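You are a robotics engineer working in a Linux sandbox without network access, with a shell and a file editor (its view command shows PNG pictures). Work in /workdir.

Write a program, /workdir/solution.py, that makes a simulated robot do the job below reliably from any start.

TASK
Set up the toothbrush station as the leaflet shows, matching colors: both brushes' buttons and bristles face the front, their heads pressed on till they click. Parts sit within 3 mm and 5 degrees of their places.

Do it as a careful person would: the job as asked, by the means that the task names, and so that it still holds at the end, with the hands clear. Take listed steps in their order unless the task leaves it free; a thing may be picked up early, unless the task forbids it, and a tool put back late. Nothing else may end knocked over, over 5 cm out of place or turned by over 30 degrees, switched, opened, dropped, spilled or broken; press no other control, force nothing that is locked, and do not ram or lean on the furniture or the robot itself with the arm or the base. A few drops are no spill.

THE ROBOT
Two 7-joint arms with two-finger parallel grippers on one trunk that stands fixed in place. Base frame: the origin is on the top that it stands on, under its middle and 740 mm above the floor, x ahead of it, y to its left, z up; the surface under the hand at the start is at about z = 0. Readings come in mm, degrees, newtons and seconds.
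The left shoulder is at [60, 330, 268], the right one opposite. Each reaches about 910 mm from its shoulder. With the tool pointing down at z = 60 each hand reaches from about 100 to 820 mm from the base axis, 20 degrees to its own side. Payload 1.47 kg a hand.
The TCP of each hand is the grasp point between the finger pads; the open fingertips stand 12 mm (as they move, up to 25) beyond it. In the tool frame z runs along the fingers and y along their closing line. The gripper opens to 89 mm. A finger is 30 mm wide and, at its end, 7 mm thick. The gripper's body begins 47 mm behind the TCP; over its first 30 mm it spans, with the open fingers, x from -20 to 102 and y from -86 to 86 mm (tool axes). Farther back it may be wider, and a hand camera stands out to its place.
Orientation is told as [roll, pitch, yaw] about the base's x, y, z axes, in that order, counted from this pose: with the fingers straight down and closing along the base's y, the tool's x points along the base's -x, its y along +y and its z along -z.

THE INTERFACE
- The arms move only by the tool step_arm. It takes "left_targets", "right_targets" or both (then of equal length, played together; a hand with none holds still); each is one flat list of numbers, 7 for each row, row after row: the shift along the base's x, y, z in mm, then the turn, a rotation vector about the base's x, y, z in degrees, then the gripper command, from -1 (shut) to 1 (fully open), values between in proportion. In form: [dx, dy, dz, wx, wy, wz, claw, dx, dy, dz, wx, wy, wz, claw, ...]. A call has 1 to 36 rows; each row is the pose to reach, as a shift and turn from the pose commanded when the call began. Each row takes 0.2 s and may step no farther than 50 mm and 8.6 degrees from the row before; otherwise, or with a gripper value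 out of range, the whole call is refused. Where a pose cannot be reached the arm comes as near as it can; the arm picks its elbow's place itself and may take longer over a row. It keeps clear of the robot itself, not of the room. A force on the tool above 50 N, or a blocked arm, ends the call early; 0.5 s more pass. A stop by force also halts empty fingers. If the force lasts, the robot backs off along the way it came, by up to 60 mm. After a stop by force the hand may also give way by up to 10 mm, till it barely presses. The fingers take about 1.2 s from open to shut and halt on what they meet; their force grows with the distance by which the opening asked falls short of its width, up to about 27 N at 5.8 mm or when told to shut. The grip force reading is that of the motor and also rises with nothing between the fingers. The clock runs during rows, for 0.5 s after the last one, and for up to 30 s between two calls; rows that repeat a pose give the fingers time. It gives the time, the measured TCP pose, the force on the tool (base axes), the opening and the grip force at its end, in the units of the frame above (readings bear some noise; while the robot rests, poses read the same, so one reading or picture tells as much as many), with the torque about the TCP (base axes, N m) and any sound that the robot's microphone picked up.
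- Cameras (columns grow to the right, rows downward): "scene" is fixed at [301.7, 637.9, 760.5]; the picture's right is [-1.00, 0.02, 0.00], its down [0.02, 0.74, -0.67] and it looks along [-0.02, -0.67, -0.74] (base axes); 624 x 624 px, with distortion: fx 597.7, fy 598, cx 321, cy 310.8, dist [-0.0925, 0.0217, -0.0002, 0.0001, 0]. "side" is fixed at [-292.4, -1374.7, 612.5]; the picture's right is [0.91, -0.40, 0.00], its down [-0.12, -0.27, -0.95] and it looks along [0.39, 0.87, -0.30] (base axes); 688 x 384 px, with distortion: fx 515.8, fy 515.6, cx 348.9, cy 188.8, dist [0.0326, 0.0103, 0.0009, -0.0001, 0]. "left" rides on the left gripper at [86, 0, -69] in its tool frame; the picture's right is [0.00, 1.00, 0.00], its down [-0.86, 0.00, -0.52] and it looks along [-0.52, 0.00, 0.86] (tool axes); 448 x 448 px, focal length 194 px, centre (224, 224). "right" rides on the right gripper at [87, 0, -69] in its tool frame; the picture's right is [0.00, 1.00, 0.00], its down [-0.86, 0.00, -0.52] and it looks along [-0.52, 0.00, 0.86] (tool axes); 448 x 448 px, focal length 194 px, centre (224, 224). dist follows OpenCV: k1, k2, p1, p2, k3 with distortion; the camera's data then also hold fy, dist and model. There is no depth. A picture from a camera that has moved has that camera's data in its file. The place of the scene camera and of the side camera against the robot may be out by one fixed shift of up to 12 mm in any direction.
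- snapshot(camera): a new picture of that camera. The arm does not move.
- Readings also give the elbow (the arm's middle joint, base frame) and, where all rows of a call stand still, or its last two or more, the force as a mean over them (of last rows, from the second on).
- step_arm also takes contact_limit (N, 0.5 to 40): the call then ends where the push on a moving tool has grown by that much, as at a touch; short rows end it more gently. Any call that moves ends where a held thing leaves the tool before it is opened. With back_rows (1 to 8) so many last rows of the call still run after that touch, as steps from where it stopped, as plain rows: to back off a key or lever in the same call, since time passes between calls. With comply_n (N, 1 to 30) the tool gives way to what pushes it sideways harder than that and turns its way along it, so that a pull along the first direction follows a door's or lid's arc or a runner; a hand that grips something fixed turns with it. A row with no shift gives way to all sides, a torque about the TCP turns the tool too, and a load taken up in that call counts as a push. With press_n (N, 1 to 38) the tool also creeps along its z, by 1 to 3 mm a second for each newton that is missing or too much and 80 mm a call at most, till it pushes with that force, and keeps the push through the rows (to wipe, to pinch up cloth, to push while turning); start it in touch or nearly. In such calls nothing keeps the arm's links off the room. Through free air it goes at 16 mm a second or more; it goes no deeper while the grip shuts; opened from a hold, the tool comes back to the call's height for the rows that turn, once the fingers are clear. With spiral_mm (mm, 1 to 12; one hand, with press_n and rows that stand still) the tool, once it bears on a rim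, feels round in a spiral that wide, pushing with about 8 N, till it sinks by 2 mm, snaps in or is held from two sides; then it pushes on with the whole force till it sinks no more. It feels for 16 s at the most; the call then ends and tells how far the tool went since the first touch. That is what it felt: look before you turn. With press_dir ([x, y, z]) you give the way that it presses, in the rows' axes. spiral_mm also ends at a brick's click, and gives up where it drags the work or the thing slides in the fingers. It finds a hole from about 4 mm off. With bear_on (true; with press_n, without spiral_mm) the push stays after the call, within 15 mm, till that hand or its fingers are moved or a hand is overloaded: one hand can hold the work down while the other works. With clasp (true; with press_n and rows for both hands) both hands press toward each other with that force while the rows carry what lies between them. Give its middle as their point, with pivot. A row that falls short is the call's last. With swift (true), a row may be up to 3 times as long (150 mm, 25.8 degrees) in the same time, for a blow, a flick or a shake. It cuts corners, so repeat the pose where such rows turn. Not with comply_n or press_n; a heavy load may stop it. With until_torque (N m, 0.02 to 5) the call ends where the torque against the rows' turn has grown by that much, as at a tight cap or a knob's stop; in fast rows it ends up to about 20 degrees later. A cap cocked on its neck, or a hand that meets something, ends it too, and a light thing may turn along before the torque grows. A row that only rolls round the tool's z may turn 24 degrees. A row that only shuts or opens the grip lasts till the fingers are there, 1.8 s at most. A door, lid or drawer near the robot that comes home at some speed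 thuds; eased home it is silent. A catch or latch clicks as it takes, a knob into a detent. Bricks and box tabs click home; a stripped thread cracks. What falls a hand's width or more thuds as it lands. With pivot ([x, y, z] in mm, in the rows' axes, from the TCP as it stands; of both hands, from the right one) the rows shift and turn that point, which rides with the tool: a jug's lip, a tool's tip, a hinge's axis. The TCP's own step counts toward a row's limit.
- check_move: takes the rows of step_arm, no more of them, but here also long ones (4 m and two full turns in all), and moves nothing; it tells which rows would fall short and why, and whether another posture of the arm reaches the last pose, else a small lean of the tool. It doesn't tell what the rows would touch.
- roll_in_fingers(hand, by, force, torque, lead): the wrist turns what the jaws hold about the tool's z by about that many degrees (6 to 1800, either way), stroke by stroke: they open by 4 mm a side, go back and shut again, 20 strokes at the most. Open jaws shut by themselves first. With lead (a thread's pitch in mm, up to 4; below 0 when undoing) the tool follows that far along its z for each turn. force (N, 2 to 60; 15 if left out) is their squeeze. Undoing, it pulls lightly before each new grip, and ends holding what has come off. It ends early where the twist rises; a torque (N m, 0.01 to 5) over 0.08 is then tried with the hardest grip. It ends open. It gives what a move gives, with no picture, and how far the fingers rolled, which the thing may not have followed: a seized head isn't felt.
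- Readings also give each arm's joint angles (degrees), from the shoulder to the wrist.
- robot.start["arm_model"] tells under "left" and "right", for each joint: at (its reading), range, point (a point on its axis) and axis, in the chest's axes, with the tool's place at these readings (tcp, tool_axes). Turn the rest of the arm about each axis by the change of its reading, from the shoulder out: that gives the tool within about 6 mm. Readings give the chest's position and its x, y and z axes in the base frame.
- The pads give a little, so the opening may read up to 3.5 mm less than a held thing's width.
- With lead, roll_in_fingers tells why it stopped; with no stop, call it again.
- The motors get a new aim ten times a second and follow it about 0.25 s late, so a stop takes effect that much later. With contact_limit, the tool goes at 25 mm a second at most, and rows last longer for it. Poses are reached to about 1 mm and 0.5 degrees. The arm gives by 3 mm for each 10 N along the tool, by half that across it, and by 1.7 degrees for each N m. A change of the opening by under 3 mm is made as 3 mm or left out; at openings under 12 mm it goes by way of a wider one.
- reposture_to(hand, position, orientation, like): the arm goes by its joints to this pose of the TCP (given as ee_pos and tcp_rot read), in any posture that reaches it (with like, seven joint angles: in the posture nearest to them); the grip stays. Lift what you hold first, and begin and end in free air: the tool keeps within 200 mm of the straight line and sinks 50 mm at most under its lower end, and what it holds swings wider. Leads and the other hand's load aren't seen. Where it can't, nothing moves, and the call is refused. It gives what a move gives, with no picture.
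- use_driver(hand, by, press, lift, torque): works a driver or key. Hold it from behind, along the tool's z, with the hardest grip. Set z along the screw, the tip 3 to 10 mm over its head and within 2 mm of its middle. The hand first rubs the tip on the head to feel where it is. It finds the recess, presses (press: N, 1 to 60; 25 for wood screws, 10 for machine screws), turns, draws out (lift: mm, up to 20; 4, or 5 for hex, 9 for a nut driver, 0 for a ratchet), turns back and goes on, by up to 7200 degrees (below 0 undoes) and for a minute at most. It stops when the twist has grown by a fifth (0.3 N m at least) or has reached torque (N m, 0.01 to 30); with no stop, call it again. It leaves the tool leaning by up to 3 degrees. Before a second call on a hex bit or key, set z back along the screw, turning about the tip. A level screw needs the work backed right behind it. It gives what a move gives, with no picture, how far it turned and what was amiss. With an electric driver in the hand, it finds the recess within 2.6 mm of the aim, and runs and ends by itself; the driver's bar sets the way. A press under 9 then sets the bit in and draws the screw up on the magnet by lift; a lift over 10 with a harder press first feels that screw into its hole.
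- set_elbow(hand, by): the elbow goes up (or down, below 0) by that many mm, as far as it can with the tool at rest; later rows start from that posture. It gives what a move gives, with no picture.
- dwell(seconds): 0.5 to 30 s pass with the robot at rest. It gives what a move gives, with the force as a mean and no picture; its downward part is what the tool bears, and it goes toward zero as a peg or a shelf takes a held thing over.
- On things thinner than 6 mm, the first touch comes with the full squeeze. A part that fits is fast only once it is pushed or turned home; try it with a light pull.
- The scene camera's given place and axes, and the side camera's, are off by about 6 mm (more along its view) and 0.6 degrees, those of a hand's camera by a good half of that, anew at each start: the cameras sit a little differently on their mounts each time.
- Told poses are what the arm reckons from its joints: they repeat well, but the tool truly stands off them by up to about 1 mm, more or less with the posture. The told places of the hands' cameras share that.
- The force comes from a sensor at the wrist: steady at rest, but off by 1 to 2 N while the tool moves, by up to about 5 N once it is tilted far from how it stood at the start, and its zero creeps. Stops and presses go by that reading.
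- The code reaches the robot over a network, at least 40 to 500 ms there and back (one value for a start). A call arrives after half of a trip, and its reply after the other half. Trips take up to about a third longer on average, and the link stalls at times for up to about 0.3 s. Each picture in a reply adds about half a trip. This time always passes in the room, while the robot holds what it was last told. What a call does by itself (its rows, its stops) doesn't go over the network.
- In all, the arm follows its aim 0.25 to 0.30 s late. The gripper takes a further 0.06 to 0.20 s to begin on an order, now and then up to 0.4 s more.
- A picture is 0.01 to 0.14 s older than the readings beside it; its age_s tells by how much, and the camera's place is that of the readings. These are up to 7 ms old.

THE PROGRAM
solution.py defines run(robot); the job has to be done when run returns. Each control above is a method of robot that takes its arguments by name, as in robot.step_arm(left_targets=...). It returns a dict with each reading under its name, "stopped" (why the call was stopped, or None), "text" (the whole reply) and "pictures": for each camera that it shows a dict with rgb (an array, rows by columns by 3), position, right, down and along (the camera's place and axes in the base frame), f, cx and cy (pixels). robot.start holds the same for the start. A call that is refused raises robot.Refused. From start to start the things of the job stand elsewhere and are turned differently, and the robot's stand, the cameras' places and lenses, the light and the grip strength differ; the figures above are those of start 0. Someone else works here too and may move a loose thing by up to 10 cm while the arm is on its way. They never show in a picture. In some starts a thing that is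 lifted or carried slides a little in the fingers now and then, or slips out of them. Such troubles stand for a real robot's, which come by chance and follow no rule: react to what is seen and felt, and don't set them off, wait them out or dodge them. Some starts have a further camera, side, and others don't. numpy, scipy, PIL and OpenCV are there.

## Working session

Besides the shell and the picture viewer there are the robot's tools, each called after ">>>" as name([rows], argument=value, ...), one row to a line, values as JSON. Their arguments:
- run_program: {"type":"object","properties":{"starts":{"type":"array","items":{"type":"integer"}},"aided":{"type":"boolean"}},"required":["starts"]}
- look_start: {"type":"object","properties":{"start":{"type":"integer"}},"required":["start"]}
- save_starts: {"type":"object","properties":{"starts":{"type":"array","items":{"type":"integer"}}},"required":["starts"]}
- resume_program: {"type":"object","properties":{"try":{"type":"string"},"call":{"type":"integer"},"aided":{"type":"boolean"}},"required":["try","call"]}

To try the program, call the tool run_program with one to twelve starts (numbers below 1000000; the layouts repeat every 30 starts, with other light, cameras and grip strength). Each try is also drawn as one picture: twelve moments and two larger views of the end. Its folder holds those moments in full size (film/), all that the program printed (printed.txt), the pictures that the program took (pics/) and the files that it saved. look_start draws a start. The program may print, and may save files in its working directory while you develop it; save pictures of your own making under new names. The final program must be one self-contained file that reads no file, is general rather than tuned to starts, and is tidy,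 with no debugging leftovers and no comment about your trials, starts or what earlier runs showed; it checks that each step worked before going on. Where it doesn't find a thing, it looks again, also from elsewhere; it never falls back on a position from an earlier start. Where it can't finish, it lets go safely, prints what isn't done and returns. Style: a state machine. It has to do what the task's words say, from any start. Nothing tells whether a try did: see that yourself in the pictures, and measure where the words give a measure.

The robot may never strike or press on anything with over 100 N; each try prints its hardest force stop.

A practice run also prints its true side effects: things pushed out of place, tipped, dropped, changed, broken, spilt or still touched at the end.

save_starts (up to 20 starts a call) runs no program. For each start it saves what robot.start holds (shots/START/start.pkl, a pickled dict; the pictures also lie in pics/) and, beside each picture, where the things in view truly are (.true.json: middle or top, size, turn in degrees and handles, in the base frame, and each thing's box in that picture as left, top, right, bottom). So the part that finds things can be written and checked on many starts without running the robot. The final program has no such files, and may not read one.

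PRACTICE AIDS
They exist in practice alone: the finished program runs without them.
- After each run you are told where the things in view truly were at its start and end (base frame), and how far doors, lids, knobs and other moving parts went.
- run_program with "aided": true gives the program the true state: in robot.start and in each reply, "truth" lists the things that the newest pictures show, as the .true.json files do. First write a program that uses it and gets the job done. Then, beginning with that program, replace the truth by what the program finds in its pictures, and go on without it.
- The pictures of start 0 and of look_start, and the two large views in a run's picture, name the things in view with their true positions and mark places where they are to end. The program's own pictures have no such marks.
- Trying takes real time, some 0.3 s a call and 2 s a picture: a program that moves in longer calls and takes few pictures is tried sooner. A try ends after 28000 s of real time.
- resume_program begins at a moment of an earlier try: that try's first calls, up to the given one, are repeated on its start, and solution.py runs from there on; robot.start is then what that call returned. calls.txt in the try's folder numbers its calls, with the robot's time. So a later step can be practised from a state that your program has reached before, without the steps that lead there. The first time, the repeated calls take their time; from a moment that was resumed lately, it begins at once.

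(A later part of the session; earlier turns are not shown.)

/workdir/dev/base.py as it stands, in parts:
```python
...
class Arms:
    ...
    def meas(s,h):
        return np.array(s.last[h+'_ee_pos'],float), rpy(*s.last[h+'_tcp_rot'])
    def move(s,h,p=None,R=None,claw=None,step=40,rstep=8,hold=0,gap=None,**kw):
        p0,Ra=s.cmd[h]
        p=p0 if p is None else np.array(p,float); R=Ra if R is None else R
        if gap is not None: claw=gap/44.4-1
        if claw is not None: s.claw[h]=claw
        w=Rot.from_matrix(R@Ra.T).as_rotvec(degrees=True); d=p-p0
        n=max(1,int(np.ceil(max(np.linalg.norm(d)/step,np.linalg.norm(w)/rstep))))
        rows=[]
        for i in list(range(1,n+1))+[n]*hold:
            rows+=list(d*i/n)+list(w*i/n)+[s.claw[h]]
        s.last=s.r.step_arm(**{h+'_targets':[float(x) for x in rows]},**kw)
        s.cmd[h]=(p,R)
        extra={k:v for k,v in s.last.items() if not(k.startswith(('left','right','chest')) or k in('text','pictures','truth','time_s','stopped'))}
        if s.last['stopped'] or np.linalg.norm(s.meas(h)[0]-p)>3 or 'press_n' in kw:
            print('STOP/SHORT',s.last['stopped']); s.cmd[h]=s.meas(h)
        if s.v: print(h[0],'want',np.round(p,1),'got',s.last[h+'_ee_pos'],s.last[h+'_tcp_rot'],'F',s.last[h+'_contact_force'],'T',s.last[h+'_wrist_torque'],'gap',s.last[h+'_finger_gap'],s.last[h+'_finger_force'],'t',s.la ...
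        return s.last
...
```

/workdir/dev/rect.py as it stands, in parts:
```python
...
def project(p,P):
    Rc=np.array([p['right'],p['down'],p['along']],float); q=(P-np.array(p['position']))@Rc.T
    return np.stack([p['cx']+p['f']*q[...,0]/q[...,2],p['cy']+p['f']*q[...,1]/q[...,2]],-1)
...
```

View /tmp/m.png

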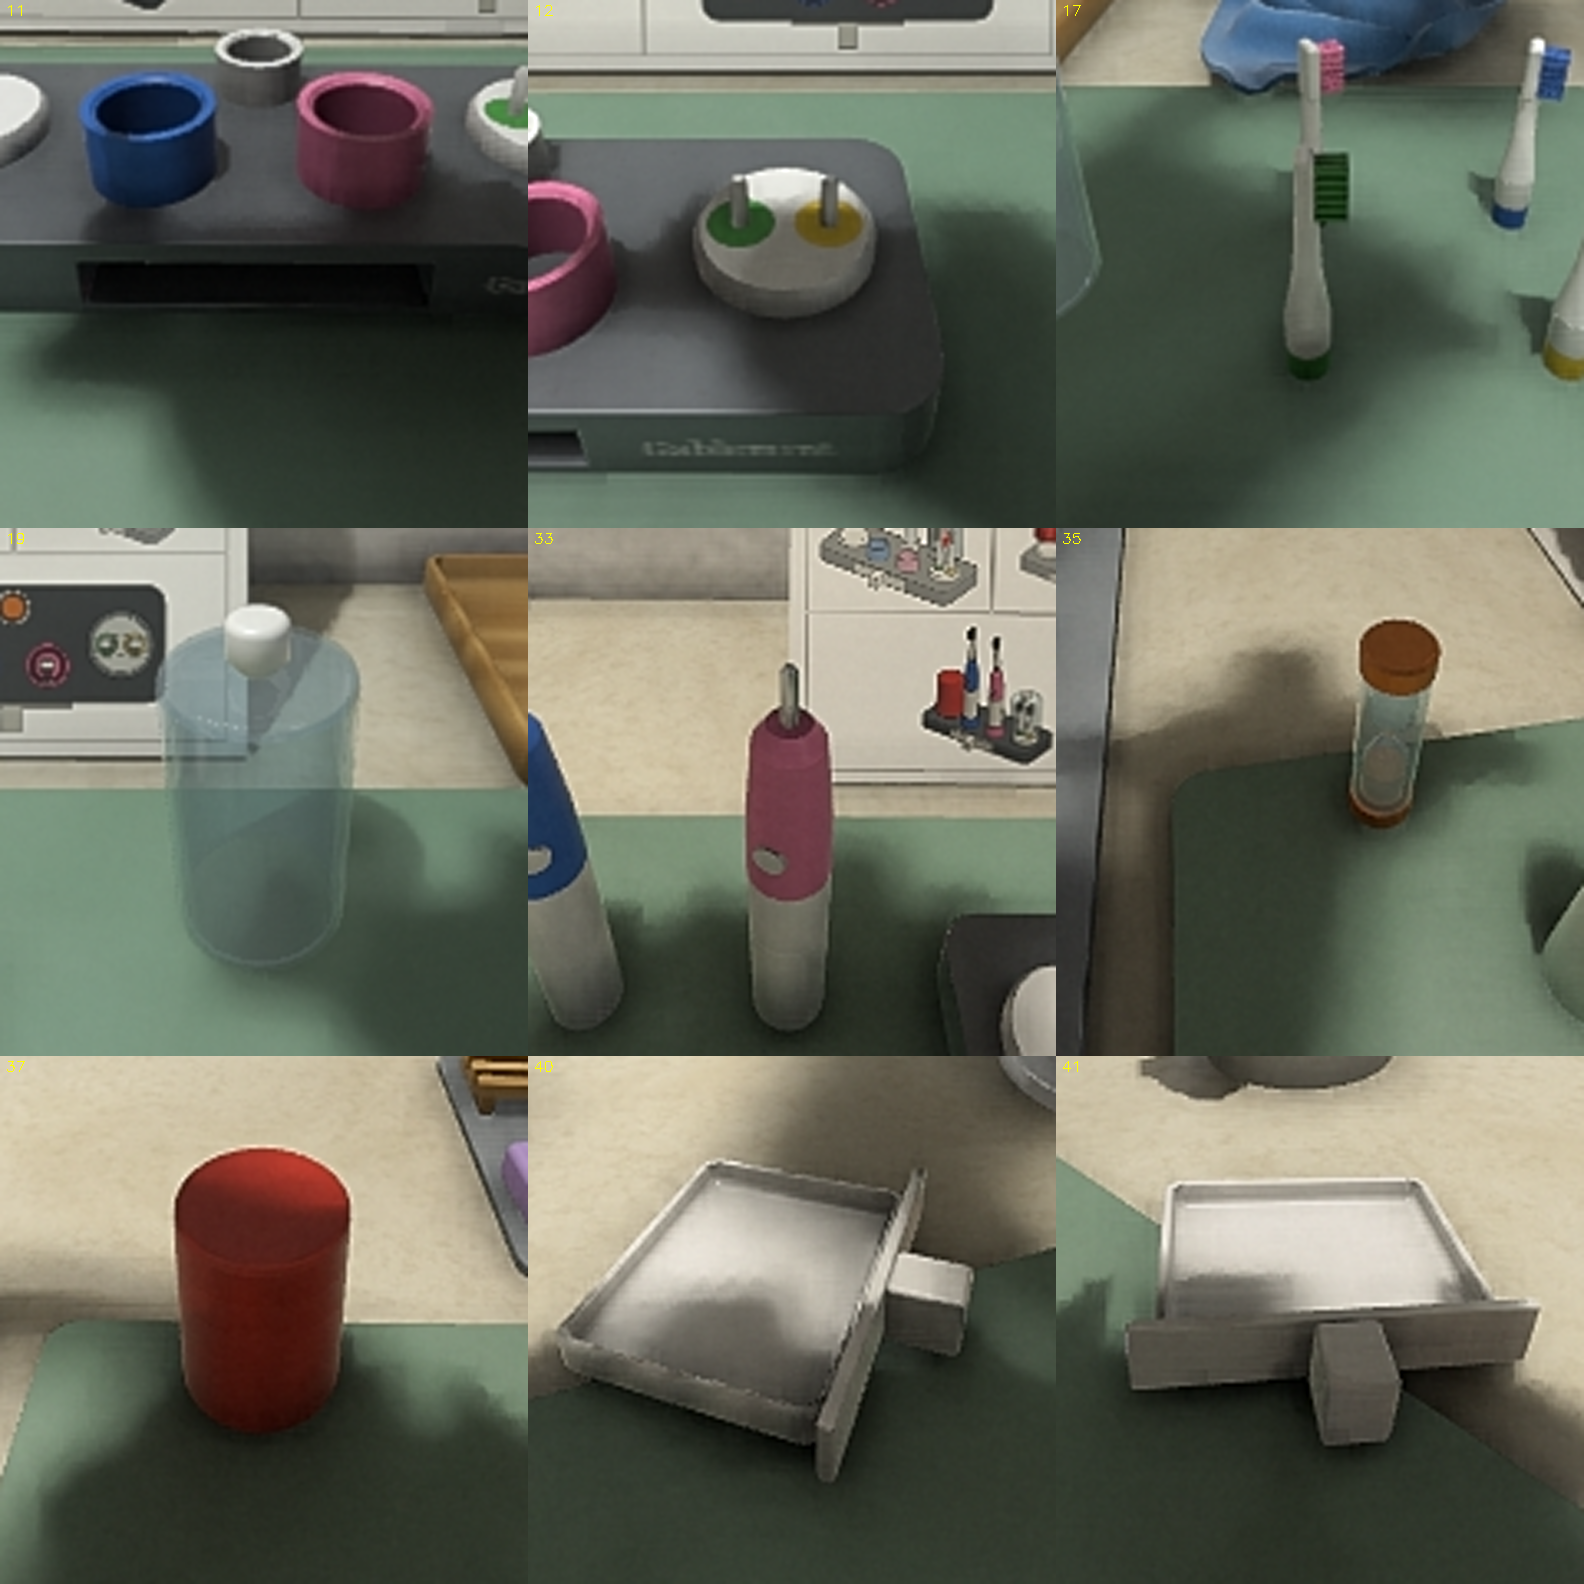

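```bash
mkdir -p /workdir/src; cd /workdir; cat > src/a_geom.py <<'E'
import itertools
import re

import cv2
import numpy as np
from scipy.spatial.transform import Rotation

# ------------------------------------------------------------------ poses (4 x 4, mm, degrees)

X, Y, Z = np.eye(3)


def pose(at=(0, 0, 0), turn=(0, 0, 0)):
    """A pose from a place and a rotation vector."""
    out = np.eye(4)
    out[:3, :3] = Rotation.from_rotvec(np.array(turn, float), degrees=True).as_matrix()
    out[:3, 3] = at
    return out


def spin(axis, angle):
    return pose(turn=axis * angle)


def inverse(p):
    out = np.eye(4)
    out[:3, :3] = p[:3, :3].T
    out[:3, 3] = -p[:3, :3].T @ p[:3, 3]
    return out


def apply(p, points):
    return np.asarray(points, float) @ p[:3, :3].T + p[:3, 3]


def shifted(p, by):
    return pose(by) @ p


def turn_between(a, b):
    """The rotation vector, in base axes, that takes pose a's axes to pose b's."""
    return Rotation.from_matrix(b[:3, :3] @ a[:3, :3].T).as_rotvec(degrees=True)


def blend(a, b, share):
    out = pose(turn=turn_between(a, b) * share) @ a
    out[:3, 3] = a[:3, 3] + (b[:3, 3] - a[:3, 3]) * share
    return out


def distance(a, b):
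    return float(np.linalg.norm(a[:3, 3] - b[:3, 3]))


def heading(p):
    return float(np.degrees(np.arctan2(p[1, 0], p[0, 0])))


def lean(p):
    return float(np.degrees(np.arccos(np.clip(p[2, 2], -1, 1))))


def unit(v):
    return v / np.maximum(np.linalg.norm(v, axis=-1, keepdims=True), 1e-9)


DOWN = spin(Y, 180)


def tool_pose(at, yaw=0, pitch=0, roll=0):
    return pose(at) @ spin(Z, yaw) @ spin(Y, pitch) @ spin(X, roll) @ DOWN


# ------------------------------------------------------------------ shapes made of convex solids

class Solid:
    """A convex solid lofted through a stack of outlines, with sample points along its edges."""

    def __init__(self, rings, material, step=2.0, counts=None):
        rings = np.array(rings, float)
        k, n, _ = rings.shape
        self.material, self.corners = material, rings.reshape(-1, 3)
        self.middle = self.corners.mean(0)
        self.radius = np.linalg.norm(self.corners - self.middle, axis=1).max()
        ahead = np.roll(rings, -1, axis=1)
        sides = np.cross(ahead[:-1] - rings[:-1], rings[1:] - rings[:-1]).reshape(-1, 3)
        caps = [np.cross(r - r.mean(0), a - r.mean(0)).sum(0) for r, a in zip(rings[[0, -1]], ahead[[0, -1]])]
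        anchors = np.vstack([rings[:-1].reshape(-1, 3), rings[0, :1], rings[-1, :1]])
        normals = unit(np.vstack([sides, caps]))
        self.normals = normals * np.sign(((anchors - self.middle) * normals).sum(1))[:, None]
        self.offsets = (anchors * self.normals).sum(1)
        side = np.arange((k - 1) * n).reshape(k - 1, n)
        layers = np.vstack([np.full(n, side.size), side, np.full(n, side.size + 1)])
        starts = np.vstack([self.corners, rings[:-1].reshape(-1, 3)])
        spans = np.vstack([ahead.reshape(-1, 3), rings[1:].reshape(-1, 3)]) - starts
        faces = np.vstack([np.stack([layers[:-1].ravel(), layers[1:].ravel()], 1),
                           np.stack([side.ravel(), np.roll(side, 1, axis=1).ravel()], 1)])
        lengths = np.linalg.norm(spans, axis=1)
        self.counts = counts = np.maximum(1, np.round(lengths / step)).astype(int) if counts is None else counts
        edge = np.repeat(np.arange(len(counts)), counts)
        share = np.concatenate([(np.arange(c) + 0.5) / c for c in counts])
        self.points = starts[edge] + spans[edge] * share[:, None]
        self.spans = spans[edge] / counts[edge, None]
        self.faces = faces[edge]
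        self.sharp = (self.normals[self.faces[:, 0]] * self.normals[self.faces[:, 1]]).sum(1) < 0.85

    def outline(self, eye):
        """Which edge samples lie on the silhouette or on a crease that faces the eye."""
        front = (self.normals @ eye > self.offsets)[self.faces]
        return (front[:, 0] != front[:, 1]) | (self.sharp & front[:, 0])

    def hit(self, eye, rays):
        """How far along each unit ray the solid begins (inf where it is missed)."""
        depth = np.full(len(rays), np.inf)
        to = self.middle - eye
        near = np.flatnonzero(to @ to - (rays @ to) ** 2 < self.radius ** 2)
        if len(near):
            rate = rays[near] @ self.normals.T
            at = (self.offsets - self.normals @ eye) / np.where(rate == 0, 1e-12, rate)
            enter = np.where(rate < 0, at, -np.inf).max(1)
            leave = np.where(rate >= 0, at, np.inf).min(1)
            depth[near] = np.where((enter < leave) & (enter > 0), enter, np.inf)
        return depth

    def room(self, points):
        """A lower bound of each point's distance from the solid (below 0 inside)."""
        return (points @ self.normals.T - self.offsets).max(1)


def lathe(profile, material, place=np.eye(4), sides=32):
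    """A solid of revolution about z from (z, radius) pairs."""
    angles = np.arange(sides) * 2 * np.pi / sides
    grow = 2 / (1 + np.cos(np.pi / sides))
    rings = [np.stack([r * grow * np.cos(angles), r * grow * np.sin(angles), np.full(sides, z)], 1)
             for z, r in profile]
    return Solid(apply(place, rings), material)


def block(xs, ys, zs, material, corner=0.0, place=np.eye(4), step=2.0):
    """A box, its edges along z rounded by corner."""
    outline = []
    for quarter, (i, j) in enumerate([(1, 1), (0, 1), (0, 0), (1, 0)]):
        for a in np.radians(90 * quarter + np.linspace(0, 90, 6 if corner else 1)):
            outline.append((xs[i] + corner * (np.cos(a) + 1 - 2 * i), ys[j] + corner * (np.sin(a) + 1 - 2 * j)))
    return Solid(apply(place, [[(x, y, z) for x, y in outline] for z in zs]), material, step)
E
cat > dev/colors.py <<'E'
import pickle,numpy as np,cv2,glob,json,sys
sys.path.insert(0,'dev'); from rect import project
# colours at known places over all the starts
pts={'board':[(-90,0,-26),(-100,60,-26),(-100,-60,-26),(-80,-120,-26),(-80,120,-26)],'base':[(-35,0,0),(30,-40,0),(30,40,0)],'disc':[(0,92,10)],'green':[(-5,-80,10)],'yellow':[(-5,-104,10)],'table':[(-240,0,-34),(-230,-60,-34)]}
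out={k:[] for k in list(pts)+['cup','timer','blue','pink','cover','drawer']}
for s in range(30):
    st=pickle.load(open(f'shots/{s}/start.pkl','rb'))
    T={t['name']:t for f in glob.glob(f'shots/{s}/pics/*.true.json') for t in json.load(open(f))['things']}
    B=np.array(T['toothbrush station base']['centre'])
    for h in('left','right'):
        p=st['pictures'][h]
        def col(P):
            u,v=project(p,np.array(P,float))
            if 3<u<444 and 3<v<255: return p['rgb'][int(v),int(u)].astype(float)
        c={k:[col(B+np.array(q)) for q in v] for k,v in pts.items()}
        for k,n,dz in [('cup','upturned gargle cup',10),('timer','sand timer',38),('blue','blue toothbrush handle',30),('pink','pink toothbrush handle',30),('cover','brush head cover',-10),('drawer','drip drawer',-5)]:
            c[k]=[col(np.array(T[n]['centre'])+[0,0,dz])]
        b=[x for x in c['board'] if x is not None]
        if not b: continue
        b=np.log(np.array(b)+10); bb=np.array([b[:,1].max(),np.median(b[:,0]-b[:,1]),np.median(b[:,2]-b[:,1])])
        out['board'].append(bb)
        for k,v in c.items():
            if k=='board': continue
            for x in v:
                if x is not None:
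                    l=np.log(x+10); out[k].append(np.array([l.mean(),l[0]-l[1],l[2]-l[1]])-bb)
for k,v in out.items():
    v=np.array(v); print(k,len(v),'med',np.round(np.median(v,0),2),'lo',np.round(np.percentile(v,8,0),2),'hi',np.round(np.percentile(v,92,0),2))
E
python3 dev/colors.py
```

```text
board 58 med [ 5.24 -0.12 -0.15] lo [ 5.14 -0.17 -0.21] hi [ 5.33 -0.08 -0.1 ]
base 172 med [-0.45  0.13  0.14] lo [-1.16  0.12  0.1 ] hi [-0.27  0.16  0.16]
disc 53 med [0.04 0.16 0.08] lo [-0.38  0.12  0.04] hi [0.34 0.18 0.14]
green 58 med [-0.33 -0.19 -0.27] lo [-0.53 -0.34 -0.46] hi [0.2  0.1  0.06]
yellow 58 med [-0.04  0.24 -0.45] lo [-0.27  0.17 -0.78] hi [0.21 0.27 0.01]
table 29 med [0.23 0.16 0.04] lo [0.2  0.13 0.02] hi [0.26 0.17 0.06]
cup 17 med [-0.84  1.05 -0.03] lo [-1.12  0.93 -0.11] hi [-0.48  1.16  0.02]
timer 38 med [-0.5   0.62 -0.57] lo [-0.99  0.48 -0.7 ] hi [-0.21  0.66 -0.39]
blue 29 med [-0.86 -0.32  0.6 ] lo [-1.08 -0.38  0.54] hi [-0.73 -0.27  0.63]
pink 32 med [-0.57  0.69  0.31] lo [-0.72  0.66  0.29] hi [-0.4   0.72  0.36]
cover 43 med [-0.38  0.01  0.08] lo [-0.56 -0.01  0.06] hi [-0.24  0.04  0.1 ]
drawer 13 med [-0.12  0.16  0.08] lo [-0.44  0.11  0.06] hi [0.31 0.18 0.15]
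```

```bash
cd /workdir; cat > src/c_sight.py <<'E'


# ------------------------------------------------------------------ pictures

# Each material's log brightness, log red/green and log blue/green, counted from the board's.
COLOURS = {
    "board": (0, 0, 0), "table": (0.25, 0.16, 0.03), "white": (0.1, 0.16, 0.09), "grey": (-0.6, 0.13, 0.14),
    "black": (-1.8, 0.13, 0.13), "steel": (-0.5, 0.13, 0.09), "glass": (-0.25, 0.0, 0.11),
    "red": (-0.85, 1.05, -0.03), "orange": (-0.5, 0.62, -0.57), "blue": (-0.85, -0.32, 0.6),
    "pink": (-0.55, 0.69, 0.31), "green": (-0.55, -0.36, -0.46), "yellow": (-0.25, 0.3, -0.78),
}
MATERIALS = list(COLOURS)
PALETTE = np.array([COLOURS[m] for m in MATERIALS])
HIDDEN = -1


def colour_features(rgb):
    log = np.log(rgb + 10.0)
    return np.stack([log.mean(-1), log[..., 0] - log[..., 1], log[..., 2] - log[..., 1]], -1)


class Body:
    """Solids with a pose, and what is known of that pose: a prior and its spread (mm x 3, degrees x 3)."""

    def __init__(self, solids, place=None):
        self.solids = solids
        self.pose = np.eye(4) if place is None else place


class Free:
    """Lets a fit move a body from where it is now, with this spread about the given axes."""

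    def __init__(self, body, spread, frame=None):
        self.body, self.spread = body, np.array(spread, float)
        self.frame = pose(body.pose[:3, 3]) if frame is None else frame
        self.start, self.moved = body.pose.copy(), np.zeros(6)

    def step(self, by):
        self.moved = self.moved + by
        self.body.pose = self.frame @ pose(self.moved[:3], self.moved[3:]) @ inverse(self.frame) @ self.start


class View:
    """A hand camera's picture with the tool's pose and opening at that moment."""

    def __init__(self, picture, tool, gap, mount):
        self.rgb = np.asarray(picture["rgb"], np.float32)
        self.focal = float(picture["f"])
        self.centre = np.array([picture["cx"], picture["cy"]], float) - 0.5
        told = pose(picture["position"])
        axes = np.array([picture["right"], picture["down"], picture["along"]], float).T
        told[:3, :3] = Rotation.from_matrix(axes).as_matrix()
        self.told, self.tool, self.gap, self.mount = told, tool, gap, mount
        self.sway = Body([])
        self.fingers = Body(finger_solids(gap))

    def camera(self):
        return self.told @ self.mount.pose

    def project(self, points):
        local = apply(inverse(self.camera()), points)
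        return self.centre + self.focal * local[..., :2] / np.maximum(local[..., 2:], 1.0)

    def rays(self, pixels):
        local = np.concatenate([(pixels - self.centre) / self.focal, np.ones_like(pixels[..., :1])], -1)
        return unit(local) @ self.camera()[:3, :3].T

    def sample(self, image, pixels):
        flat = pixels.reshape(len(pixels), -1, 2).astype(np.float32)
        out = cv2.remap(image, flat[..., 0], flat[..., 1], cv2.INTER_CUBIC, borderMode=cv2.BORDER_REPLICATE)
        return out.reshape(pixels.shape[:-1] + image.shape[2:])
E
cat > dev/meas.py <<'E'
"""Offline bundle adjustment of part dimensions + camera mounts."""
import sys,pickle
exec(open('/workdir/src/a_geom.py').read())
COLOURS = {
    "board": (0, 0, 0), "table": (0.25, 0.16, 0.03), "white": (0.1, 0.16, 0.09), "grey": (-0.6, 0.13, 0.14),
    "black": (-1.8, 0.13, 0.13), "steel": (-0.5, 0.13, 0.09), "glass": (-0.25, 0.0, 0.11),
    "red": (-0.85, 1.05, -0.03), "orange": (-0.5, 0.62, -0.57), "blue": (-0.85, -0.32, 0.6),
    "pink": (-0.55, 0.69, 0.31), "green": (-0.55, -0.36, -0.46), "yellow": (-0.25, 0.3, -0.78),
}
MAT=list(COLOURS); PAL=np.array([COLOURS[m] for m in MAT])
def feat(rgb):
    log=np.log(np.maximum(rgb,0)+10.); return np.stack([log.mean(-1),log[...,0]-log[...,1],log[...,2]-log[...,1]],-1)
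def tipz(gap): return 12+np.sqrt(55**2-(35.465-(88.8-gap)/2)**2)-42.04
class V:
    def __init__(s,rec,key):
        h,tag,p,rd=rec[:4]; s.h=h; s.tag=tag; s.key=key+h[0]; s.rgb=p['rgb'].astype(np.float32); s.f=p['f']; s.c=np.array([p['cx'],p['cy']])-.5
        s.told=pose(p['position']); s.told[:3,:3]=Rotation.from_matrix(np.array([p['right'],p['down'],p['along']]).T).as_matrix()
        r=rd[h+'_tcp_rot']; s.tool=tool_pose(rd[h+'_ee_pos'],r[2],r[1],r[0]); s.gap=rd[h+'_finger_gap']; s.rel=inverse(s.tool)@s.told
    def cam(s,P,sway=True):
        m=[P.get(f'm{s.key}{i}',0) for i in range(6)]; w=[P.get(f'w{s.id}_{i}',0) if sway else 0 for i in range(6)]
        return pose(w[:3])@s.told@pose(m[:3],m[3:])@pose(turn=w[3:])
    def proj(s,C,pts):
        l=apply(inverse(C),pts); return s.c+s.f*l[...,:2]/np.maximum(l[...,2:],1)
    def rays(s,C,px):
        return unit(np.concatenate([(px-s.c)/s.f,np.ones_like(px[...,:1])],-1))@C[:3,:3].T
    def sample(s,px):
        fl=px.reshape(len(px),-1,2).astype(np.float32)
        return cv2.remap(s.rgb,fl[...,0],fl[...,1],cv2.INTER_CUBIC,borderMode=cv2.BORDER_REPLICATE).reshape(px.shape[:-1]+(3,))
def edges(v,C,solids,nfit,reach,creases=False,bg=None):
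    """solids: list of (solid,pose). returns idx list, normals, targets"""
    eye=C[:3,3]; P=[];T=[];ID=[]
    for k,(s,p) in enumerate(solids[:nfit]):
        m=np.flatnonzero(s.outline(apply(inverse(p),eye))); P.append(apply(p,s.points[m])); T.append(s.spans[m]@p[:3,:3].T); ID.append(np.stack([np.full(len(m),k),m],1))
    P=np.vstack(P);T=np.vstack(T);ID=np.vstack(ID)
    u=v.proj(C,P); t=v.proj(C,P+T*.5)-v.proj(C,P-T*.5); L=np.linalg.norm(t,axis=1); t=unit(t); n=np.stack([-t[:,1],t[:,0]],1)
    ok=(u>5).all(1)&(u<442).all(1)&(L>.2)&(u[:,1]<345)
    P,ID,u,t,n,L=[a[ok] for a in(P,ID,u,t,n,L)]
    if not len(P): return None
    px=np.concatenate([u-.4*n,u+.4*n,u-1.8*n,u+1.8*n]); rays=v.rays(C,px); depth=np.full(len(px),np.inf); who=np.full(len(px),-1)
    for k,(s,p) in enumerate(solids):
        ip=inverse(p); d=s.hit(apply(ip,eye),rays@ip[:3,:3].T); b=d<depth; depth[b]=d[b]; who[b]=k
    mats=np.array([MAT.index(s.material) for s,_ in solids]+[0])[who]
    if bg is not None:
        g=eye+rays*((8-eye[2])/np.minimum(rays[:,2],-1e-3))[:,None]; off=(abs(g[:,0]-bg[0])>160)|(abs(g[:,1]-bg[1])>390); mats[(who<0)&off]=1
    depth=depth.reshape(4,-1); who=who.reshape(4,-1); mats=mats.reshape(4,-1); dist=np.linalg.norm(P-eye,axis=1)
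    ok=(who[:2]==ID[:,0]).any(0)&(depth[:2].min(0)>dist-np.where((who[:2]==ID[:,0]).all(0)|(who[:2]==ID[:,0])[depth[:2].argmin(0),np.arange(len(P))],1e9,2.5))
    ok&=(mats[0]==mats[2])&(mats[1]==mats[3])
    if not creases: ok&=mats[0]!=mats[1]
    else: ok&=(mats[0]!=mats[1])|(who[0]==who[1])|(abs(depth[0]-depth[1])>2)
    ID,u,t,n,L=[a[ok] for a in(ID,u,t,n,L)]; exp=(PAL[mats[1]]-PAL[mats[0]])[ok]
    if not len(u): return None
    offs=np.arange(-reach-1,reach+1.01,.25)
    prof=np.mean([v.sample(u[:,None]+offs[None,:,None]*n[:,None]+k*t[:,None]) for k in(-.8,0,.8)],0)
    F=feat(prof); g=F[:,8:]-F[:,:-8]; o=offs[4:-4]
    ch=np.linalg.norm(exp[:,1:],axis=1); dirn=exp[:,1:]/np.maximum(ch,.08)[:,None]
    sc=(g[...,1:]*dirn[:,None]).sum(-1)+np.where(abs(exp[:,:1])>.65,.5*g[...,0]*np.sign(exp[:,:1]),.2*abs(g[...,0]))
    best=(sc*np.exp(-.5*(o/reach)**2)).argmax(1); i=np.arange(len(u)); strength=sc[i,best]
    d=prof[i,best+8]-prof[i,best]; line=(prof*unit(d)[:,None]).sum(-1); gr=np.maximum(line[:,4:]-line[:,:-4],0); og=offs[2:-2]; c=o[best]
    for _ in range(4):
        w=gr**2*np.exp(-.5*((og-c[:,None])/1.0)**2); c=(w*og).sum(1)/np.maximum(w.sum(1),1e-9)
    wt=np.minimum(L,3)*np.clip((strength-.02)/.06,0,1)
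    return ID,n,u+c[:,None]*n,wt,u
def bundle(views,P,sig,scene,reaches=(6,4,3,2,1.5),creases=False,bg=None,verbose=True):
    """scene(P,v)-> list of (builder name) ; sig: dict name->sigma"""
    P0=dict(P); names=list(sig)
    for n in names: P.setdefault(n,0); P0.setdefault(n,0)
    for reach in reaches:
        cache={}
        def build(Q,v,ref=None):
            return scene(Q,v)
        H=np.diag([1/sig[n]**2 for n in names]); b=np.array([(P0[n]-P[n])/sig[n]**2 for n in names]); rs=[]
        for v in views:
            sol,nfit,deps=scene(P,v); C=v.cam(P); e=edges(v,C,sol,nfit,reach,creases,bg); v.e=e
            if e is None: continue
            ID,n,tg,wt,u=e
            def res(Q):
                s2=scene(Q,v)[0]; pts=np.zeros((len(ID),3))
                for k in np.unique(ID[:,0]):
                    m=ID[:,0]==k; s,p=s2[k]
                    if len(s.points)!=len(sol[k][0].points) or (s.counts!=sol[k][0].counts).any(): s=Solid(s.rings,s.material,counts=sol[k][0].counts)
                    pts[m]=apply(p,s.points[ID[m,1]])
                return ((v.proj(v.cam(Q),pts)-tg)*n).sum(1)
            r=res(P); J=np.zeros((len(r),len(names)))
            for j,nm in enumerate(names):
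                if nm in deps or nm.startswith('m'+v.key) or nm.startswith(f'w{v.id}_'):
                    Q=dict(P); Q[nm]+=1e-3; J[:,j]=(res(Q)-r)/1e-3
            w=wt/(1+(r/(reach*.25))**2)**2/ (0.5**2)/3
            H+=J.T@(J*w[:,None]); b-=J.T@(w*r); rs.append(r[wt>.3]); v.r=r
        dx=np.linalg.solve(H,b)
        for nm,d in zip(names,dx): P[nm]+=d
        if verbose: print('reach',reach,'med |r|',round(np.median(abs(np.concatenate(rs))),3),len(np.concatenate(rs)))
    sd=np.sqrt(np.diag(np.linalg.inv(H)))
    return P,dict(zip(names,sd))
_S=Solid.__init__
def _init(self,rings,*a,**k): self.rings=np.array(rings,float); _S(self,rings,*a,**k)
Solid.__init__=_init
def draw(v,c=(224,175),h=(110,80),s=3):
    if c is None: c=np.round(np.median(v.e[4],0)).astype(int)
    x0=int(np.clip(c[0]-h[0],0,448-2*h[0])); y0=int(np.clip(c[1]-h[1],0,448-2*h[1]))
    im=cv2.resize(v.rgb[y0:y0+2*h[1],x0:x0+2*h[0],::-1].astype(np.uint8),None,fx=s,fy=s,interpolation=cv2.INTER_CUBIC)
    if v.e is not None:
        for u,r in zip(v.e[4],v.r):
            q=(u-[x0,y0]+.5)*s-.5; cv2.circle(im,tuple(np.round(q*4).astype(int)),4,(0,255,0) if abs(r)<.5 else (0,0,255),-1,cv2.LINE_AA,2)
    return np.ascontiguousarray(im[::-1,::-1])
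def sheet(ims,cols=3,out='/tmp/m.png'):
    while len(ims)%cols: ims.append(np.zeros_like(ims[0]))
    cv2.imwrite(out,np.vstack([np.hstack(ims[i:i+cols]) for i in range(0,len(ims),cols)]))
import functools
def memo(fn):
    c={}
    def g(P,keys,*a):
        k=(tuple(round(P[x],6) for x in keys),a)
        if k not in c:
            if len(c)>400: c.clear()
            c[k]=fn(P,*a)
        return c[k]
    return g
E
cat > dev/m1.py <<'E'
exec(open('/workdir/dev/meas.py').read())
d=pickle.load(open('runs/006_start0/data.pkl','rb'))
views=[]
for i,x in enumerate(d):
    if x[1] in('base','slot','pegs'): v=V(x,'0'); v.id=i; views.append(v)
D=dict(top=26,cr=14,hl=130,hw=50,rx=-18,ry=30,rr=19,rt=50,tx=32,tr=15.5,tt=44,dy=92,dr=25.5,dr2=23,dz1=32,dz2=36,ey=92,er=25.5,er2=23,ez1=32,ez2=36,py=12,pr=9.5,pegr=2.3,pegz=50,sw=45,s0=3,s1=17)
@memo
def base(P):
    g=P; S=[block((-g['hw'],g['hw']),(-g['hl'],g['hl']),(0,g['top']),'grey',g['cr'])]
    S+=[block((-g['hw']-.05,-g['hw']+1),(-g['sw'],g['sw']),(g['s0'],g['s1']),'black')]
    for s,m in((1,'blue'),(-1,'pink')): S.append(lathe([(g['top'],g['rr']),(g['rt'],g['rr'])],m,pose((g['rx'],s*g['ry'],0))))
    S.append(lathe([(g['top'],g['tr']),(g['tt'],g['tr'])],'white',pose((g['tx'],0,0))))
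    S.append(lathe([(g['top'],g['dr']),(g['dz1'],g['dr']),(g['dz2'],g['dr2'])],'white',pose((0,g['dy'],0))))
    S.append(lathe([(g['top'],g['er']),(g['ez1'],g['er']),(g['ez2'],g['er2'])],'white',pose((0,-g['ey'],0))))
    for s,m in((1,'green'),(-1,'yellow')):
        p=pose((0,-g['ey']+s*g['py'],0)); S.append(lathe([(g['ez2']-1,g['pr']),(g['ez2']+.1,g['pr'])],m,p)); S.append(lathe([(g['ez2'],g['pegr']),(g['pegz'],g['pegr'])],'white',p,12))
    return S
@memo
def board(P): return [block((-160,160),(-390,390),(0,8),'board',12,step=6)]
@memo
def fing(P,gap):
    t=tipz(gap); return [block((-20,20),(s*gap/2+min(0,s*14),s*gap/2+max(0,s*14)),(t-60,t+2),'black') for s in(1,-1)]
P=dict(D,bx=348,by=-30,bz=8.5,ba=0)
def scene(P,v):
    bp=pose((P['bx'],P['by'],P['bz']),(0,0,P['ba']))
    S=[(s,bp) for s in base(P,list(D))]; n=len(S)
    return S+[(s,v.tool) for s in fing(P,[],v.gap)],n,set(D)|{'bx','by','bz','ba'}
sig={f'm0{h}{i}':(4 if i<3 else .5) for h in'lr' for i in range(6)}; sig.update(bx=2,by=2,bz=1,ba=.3)
P,sd=bundle(views,P,sig,scene,(8,8,6,4),bg=(308,-30))
sig.update({k:2 for k in D}); sig.update({f'w{v.id}_{i}':(.4 if i<3 else .05) for v in views for i in range(6)})
P,sd=bundle(views,P,sig,scene,(4,3,2,2,1.5,1.5),bg=(308,-30))
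print({k:(round(float(P[k]),2),round(float(sd[k]),2)) for k in sig if k[0]!='w'})
for v in views: print(v.id,np.round([P[f'w{v.id}_{i}'] for i in range(6)],2))
pickle.dump(P,open('dev/P0.pkl','wb'))
sheet([draw(views[i],h=(140,85),s=3) for i in(1,3,6,11,12,15)],2)
E
time python3 dev/m1.py
```

```text
reach 8 med |r| 2.29 23671
reach 8 med |r| 1.061 23677
reach 6 med |r| 0.65 23791
reach 4 med |r| 0.569 23762
reach 4 med |r| 0.559 23764
reach 3 med |r| 0.234 21106
reach 2 med |r| 0.197 21051
reach 2 med |r| 0.188 20911
reach 1.5 med |r| 0.18 21088
reach 1.5 med |r| 0.179 21073
{'m0l0': (0.64, 0.2), 'm0l1': (-0.3, 0.27), 'm0l2': (-9.36, 0.61), 'm0l3': (-0.2, 0.04), 'm0l4': (-0.17, 0.04), 'm0l5': (-0.21, 0.05), 'm0r0': (-2.7, 0.18), 'm0r1': (-2.38, 0.25), 'm0r2': (-3.63, 0.56), 'm0r3': (-0.3, 0.04), 'm0r4': (0.19, 0.04), 'm0r5': (0.21, 0.05), 'bx': (348.26, 0.12), 'by': (-30.06, 0.11), 'bz': (8.77, 0.37), 'ba': (-0.22, 0.06), 'top': (26.06, 0.12), 'cr': (15.35, 0.1), 'hl': (129.6, 0.28), 'hw': (49.59, 0.11), 'rx': (-18.02, 0.05), 'ry': (30.02, 0.07), 'rr': (18.45, 0.04), 'rt': (48.28, 0.15), 'tx': (31.02, 0.09), 'tr': (15.06, 0.05), 'tt': (42.25, 0.18), 'dy': (92.19, 0.21), 'dr': (24.95, 0.07), 'dr2': (23.44, 0.11), 'dz1': (31.37, 0.27), 'dz2': (34.97, 0.18), 'ey': (92.04, 0.2), 'er': (24.94, 0.07), 'er2': (23.37, 0.07), 'ez1': (30.37, 0.25), 'ez2': (34.29, 0.13), 'py': (12.03, 0.04), 'pr': (9.27, 0.03), 'pegr': (2.43, 0.04), 'pegz': (48.93, 0.26), 'sw': (46.45, 0.14), 's0': (-0.27, 0.12), 's1': (18.82, 0.1)}
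0 [ 0.   -0.1  -0.26 -0.01 -0.02  0.03]
1 [ 0.25 -0.08 -0.09 -0.05  0.    0.07]
2 [ 0.19  0.03  0.09 -0.    0.05 -0.04]
3 [ 0.21 -0.2   0.03 -0.02 -0.06  0.03]
4 [ 0.06 -0.32 -0.23 -0.02  0.02  0.04]
5 [ 0.04 -0.43 -0.05  0.   -0.    0.02]
6 [ 0.1  -0.24  0.47  0.01  0.03 -0.06]
7 [ 0.4  -0.41  0.39  0.03 -0.   -0.01]
8 [ 0.32 -0.59 -0.17  0.03  0.03 -0.03]
9 [ 0.2  -0.32  0.06  0.01 -0.   -0.05]
10 [-0.19 -0.01  0.33  0.03 -0.   -0.03]
11 [ 0.1  -0.29 -0.13 -0.02 -0.03 -0.01]
12 [-0.15 -0.1  -0.36 -0.02 -0.    0.  ]
13 [-0.45 -0.14 -0.08  0.04 -0.01  0.05]
21 [-0.28  0.07 -0.11  0.01  0.01  0.02]
22 [ 0.1   0.24 -0.03 -0.01  0.03  0.01]
23 [-0.17 -0.1   0.39  0.02  0.01 -0.05]
24 [0.05 0.5  0.14 0.02 0.03 0.  ]
25 [-0.17  0.3   0.11  0.01 -0.01  0.02]
26 [-0.04  0.07 -0.15 -0.02  0.04  0.01]
27 [-0.33  0.18  0.06  0.    0.02  0.03]
28 [ 0.08  0.48 -0.26 -0.04 -0.03 -0.06]
29 [ 0.02  0.74 -0.17  0.01 -0.07 -0.  ]
30 [ 0.22  0.71 -0.25 -0.03 -0.05 -0.03]
31 [-0.57  0.03  0.21  0.02  0.03  0.05]
real	0m7.890s
user	0m12.128s
sys	0m0.292s
```

View /tmp/m.png

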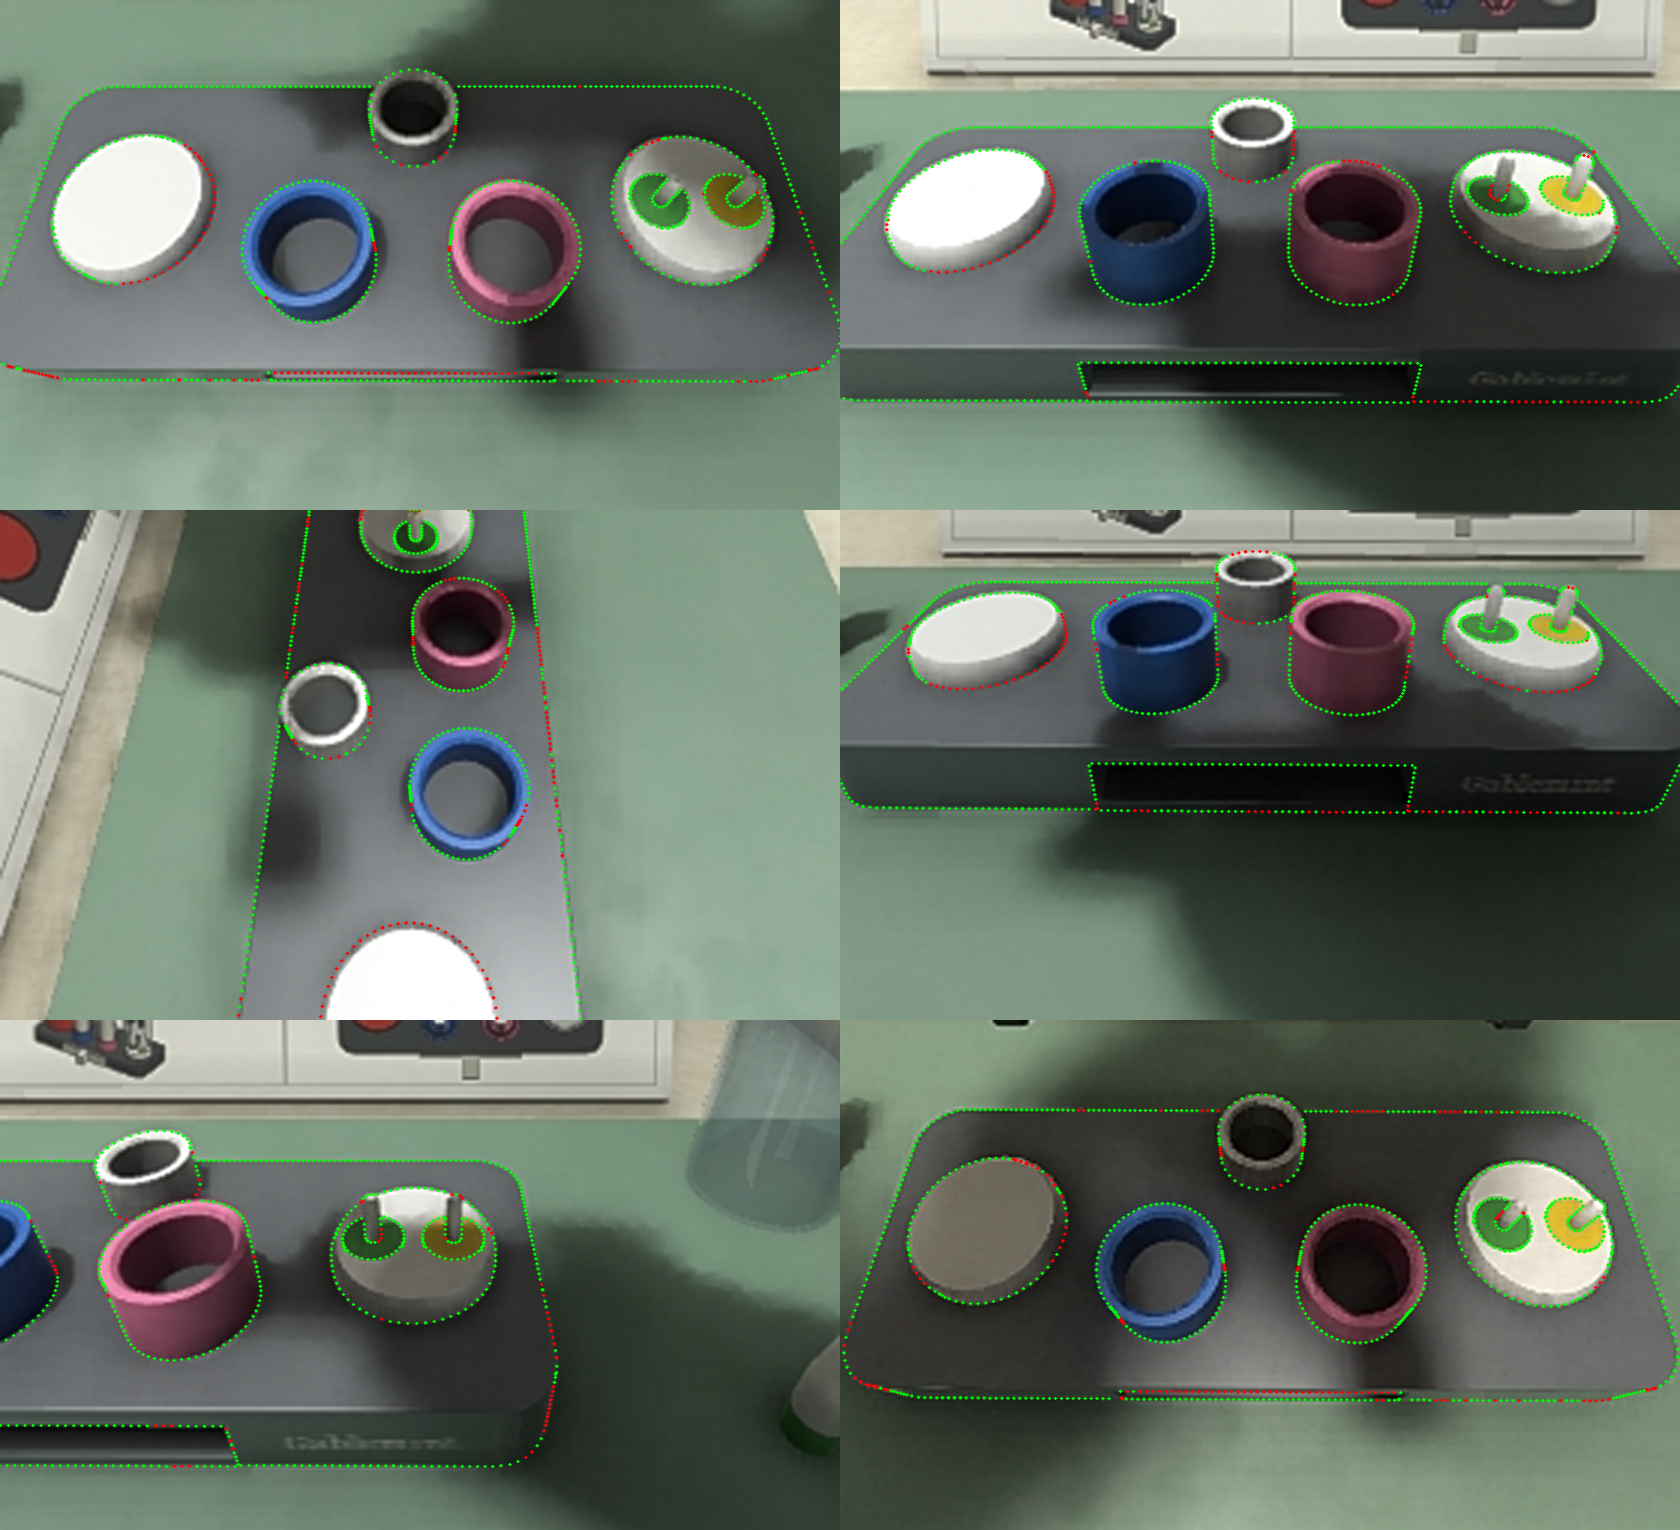

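```bash
cd /workdir; cat > dev/m2.py <<'E'
exec(open('/workdir/dev/meas.py').read())
d=pickle.load(open('runs/006_start0/data.pkl','rb')); P0=pickle.load(open('dev/P0.pkl','rb'))
def mk(ids):
    out=[]
    for i in ids: v=V(d[i],'0'); v.id=i; out.append(v)
    return out
@memo
def fing(P,gap):
    t=tipz(gap); return [block((-20,20),(s*gap/2+min(0,s*14),s*gap/2+max(0,s*14)),(t-60,t+2),'black') for s in(1,-1)]
def run(name,ids,D,shape,insts,creases=False,free6=False,fixed=(),reaches=(4,3,2,2,1.5,1.5)):
    views=mk(ids); P={k:v for k,v in P0.items() if k[0] in'mw'}; P.update(D); sh=memo(shape); sig={}
    for j,(p,m) in enumerate(insts):
        for k,x in zip('xyzabc',p): P[f'{k}_{j}']=x; sig[f'{k}_{j}']={'x':1,'y':1,'z':.2,'a':1e-3,'b':1e-3,'c':1}[k] if not free6 else 3
    def scene(P,v):
        S=[(s,pose([P[f'{k}_{j}'] for k in'xyz'])@spin(Z,P[f'c_{j}'])@pose(turn=(P[f'a_{j}'],P[f'b_{j}'],0))) for j,(p,m) in enumerate(insts) for s in sh(P,list(D),m)]; n=len(S)
        return S+[(s,v.tool) for s in fing(P,[],v.gap)],n,set(sig)-{k for k in sig if k[0]=='w' and k[1].isdigit()}
    sig.update({f'w{v.id}_{i}':(.3 if i<3 else .03) for v in views for i in range(6)})
    P,sd=bundle(views,P,sig,scene,(5,4),bg=(308,-30),creases=creases,verbose=False)
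    sig.update({k:2 for k in D if k not in fixed})
    P,sd=bundle(views,P,sig,scene,reaches,bg=(308,-30),creases=creases,verbose=False)
    print(name,' '.join(f'{k}={P[k]:.2f}' for k in sig if not(k[0]=='w' and k[1].isdigit())))
    return views
def head(P,m):
    g=P
    return [lathe([(0,g['r0']-.6),(1,g['r0']),(g['z1'],g['r0'])],m,sides=16),lathe([(g['z1'],g['r1']),(g['z2'],g['r2']),(g['z3'],g['r3'])],'white',sides=16),lathe([(g['z3'],g['r3']),(g['z4'],g['r4'])],'white',sides=16),lathe([(g['z4'],g['r4']),(g['z5'],g['r5'])],'white',sides=16),
      block((g['px0'],g['px1']),(-g['pw'],g['pw']),(g['z5'],g['top']),'white',1.5),block((g['bx'],g['px0']),(-g['bw'],g['bw']),(g['bz0'],g['bz1']),m)]
def handle(P,m):
    g=P
    return [lathe([(0,g['r0']-1),(2,g['r0']),(g['z1'],g['r1'])],'white'),lathe([(g['z1'],g['r1']),(g['z2'],g['r2']),(g['z3'],g['r3']),(g['z4'],g['r4'])],m),lathe([(g['z4'],g['sr']),(g['z5'],g['sr']),(g['top'],g['sr2'])],'steel',sides=12),
      lathe([(12,g['br']),(g['bx'],g['br'])],'white',pose((0,0,g['bz']),(0,-90,0)),16)]
def timer(P,m):
    g=P
    return [lathe([(0,g['r']),(g['z1'],g['r'])],'orange'),lathe([(g['z1'],g['gr']),(g['z2'],g['gr'])],'glass'),lathe([(g['z2'],g['r']),(g['top'],g['r'])],'orange')]
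def cup(P,m): return [lathe([(0,P['r0']),(P['top']-1.5,P['r1']),(P['top'],P['r1']-1.5)],'red')]
def cover(P,m): return [lathe([(0,P['r0']),(P['z1'],P['r1'])],'glass'),lathe([(P['z1'],P['kr']),(P['top']-2,P['kr']),(P['top'],P['kr']-2)],'white',sides=16)]
def drawer(P,m):
    g=P
    return [block((0,g['l']),(-g['hw'],g['hw']),(g['z0'],g['z1']),'white',3),block((-g['t'],0),(-g['pw'],g['pw']),(0,g['ph']),'white'),block((-g['kl'],-g['t']),(-g['kw'],g['kw']),(g['k0'],g['k1']),'white',1)]
if __name__=='__main__':
    ims=[]
    v=run('head',[14,15,16,17],dict(r0=6.5,z1=6,r1=6.8,z2=12,r2=7,z3=24,r3=5.3,z4=36,r4=3.4,z5=54,r5=3,px0=-2.5,px1=2.5,pw=5.5,top=78,bx=-11,bw=4.5,bz0=58,bz1=76),head,[((306,-230,9,0,0,0),'green'),((226,-230,9,0,0,0),'yellow'),((226,-300,9.3,0,0,-20),'blue'),((306,-300,9.3,0,0,25),'pink')],fixed=('z2','z3','z4'))
    ims+=[draw(v[1],(224,170),(70,70),3.7),draw(v[3],(200,170),(70,70),3.7)]
    v=run('handle',[32,33,34,35,27,28,29,30],dict(r0=14,z1=85,r1=14,z2=110,r2=13.5,z3=138,r3=12,z4=147,r4=7.5,sr=2.5,z5=161,top=165,sr2=1,br=5,bx=15,bz=105),handle,[((378,240,8.3,0,0,20),'blue'),((378,160,8.3,0,0,-25),'pink')],fixed=('z2',))
    ims+=[draw(v[1],(224,185),(70,70),3.7),draw(v[2],(224,185),(70,70),3.7)]
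    v=run('timer',[32,33,34,35],dict(r=11,z1=6,gr=10.5,z2=74,top=80),timer,[((444,287,8,0,0,0),'')]); ims+=[draw(v[3],None,(70,70),3.7)]
    v=run('cup',[36,37,38,39],dict(r0=28,r1=26,top=80),cup,[((231,343,8,0,0,0),'')]); ims+=[draw(v[1],None,(70,70),3.7)]
    v=run('cover',[18,19,20,12,13,16],dict(r0=29,z1=96,r1=29,kr=8,top=110),cover,[((414,-267,9.2,0,0,0),'')]); ims+=[draw(v[1],None,(70,70),3.7)]
    a=np.radians(230); o=np.array([138,132])+np.array([np.cos(a),np.sin(a)])*(-24)
    v=run('drawer',[38,39,40,41],dict(l=72,hw=45,z0=2,z1=12,t=4,pw=50,ph=19,kl=24,kw=8,k0=2,k1=19),drawer,[((o[0],o[1],8.5,0,7,230),'')],creases=True,free6=True,reaches=(4,4,3,3,2,2,1.5,1.5)); ims+=[draw(v[2],None,(70,70),3.7),draw(v[3],None,(70,70),3.7)]
    sheet(ims)
E
time python3 dev/m2.py
```

```text
head x_0=307.95 y_0=-229.81 z_0=8.94 a_0=-0.00 b_0=0.00 c_0=0.14 x_1=227.91 y_1=-229.51 z_1=8.93 a_1=0.00 b_1=0.00 c_1=0.00 x_2=227.40 y_2=-299.61 z_2=9.23 a_2=-0.00 b_2=0.00 c_2=-20.24 x_3=307.61 y_3=-300.01 z_3=9.04 a_3=-0.00 b_3=0.00 c_3=23.93 r0=6.86 z1=10.21 r1=6.81 r2=7.00 r3=6.81 r4=4.57 z5=54.56 r5=3.17 px0=-2.08 px1=2.76 pw=5.22 top=77.12 bx=-11.01 bw=3.99 bz0=59.49 bz1=75.76
handle x_0=378.83 y_0=240.38 z_0=8.17 a_0=-0.00 b_0=-0.00 c_0=19.26 x_1=378.71 y_1=160.18 z_1=7.97 a_1=0.00 b_1=-0.00 c_1=-24.28 r0=14.06 z1=85.02 r1=14.03 r2=13.24 z3=139.60 r3=10.94 z4=146.61 r4=6.33 sr=2.46 z5=162.36 top=164.75 sr2=1.45 br=5.13 bx=14.60 bz=103.15
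timer x_0=444.85 y_0=286.71 z_0=7.83 a_0=-0.00 b_0=-0.00 c_0=0.07 r=10.59 z1=8.16 gr=10.58 z2=70.78 top=79.10
cup x_0=231.63 y_0=341.83 z_0=8.11 a_0=-0.00 b_0=0.00 c_0=0.13 r0=28.45 r1=25.84 top=80.41
cover x_0=414.69 y_0=-267.20 z_0=9.21 a_0=-0.00 b_0=-0.00 c_0=-0.66 r0=29.15 z1=95.14 r1=28.99 kr=8.68 top=109.71
drawer x_0=153.91 y_0=149.53 z_0=8.20 a_0=5.17 b_0=4.29 c_0=229.75 l=72.45 hw=44.58 z0=1.66 z1=11.63 t=3.68 pw=50.04 ph=18.24 kl=23.90 kw=7.83 k0=0.60 k1=18.09<string>:49: RuntimeWarning: invalid value encountered in subtract

real	0m6.054s
user	0m9.677s
sys	0m0.124s
```

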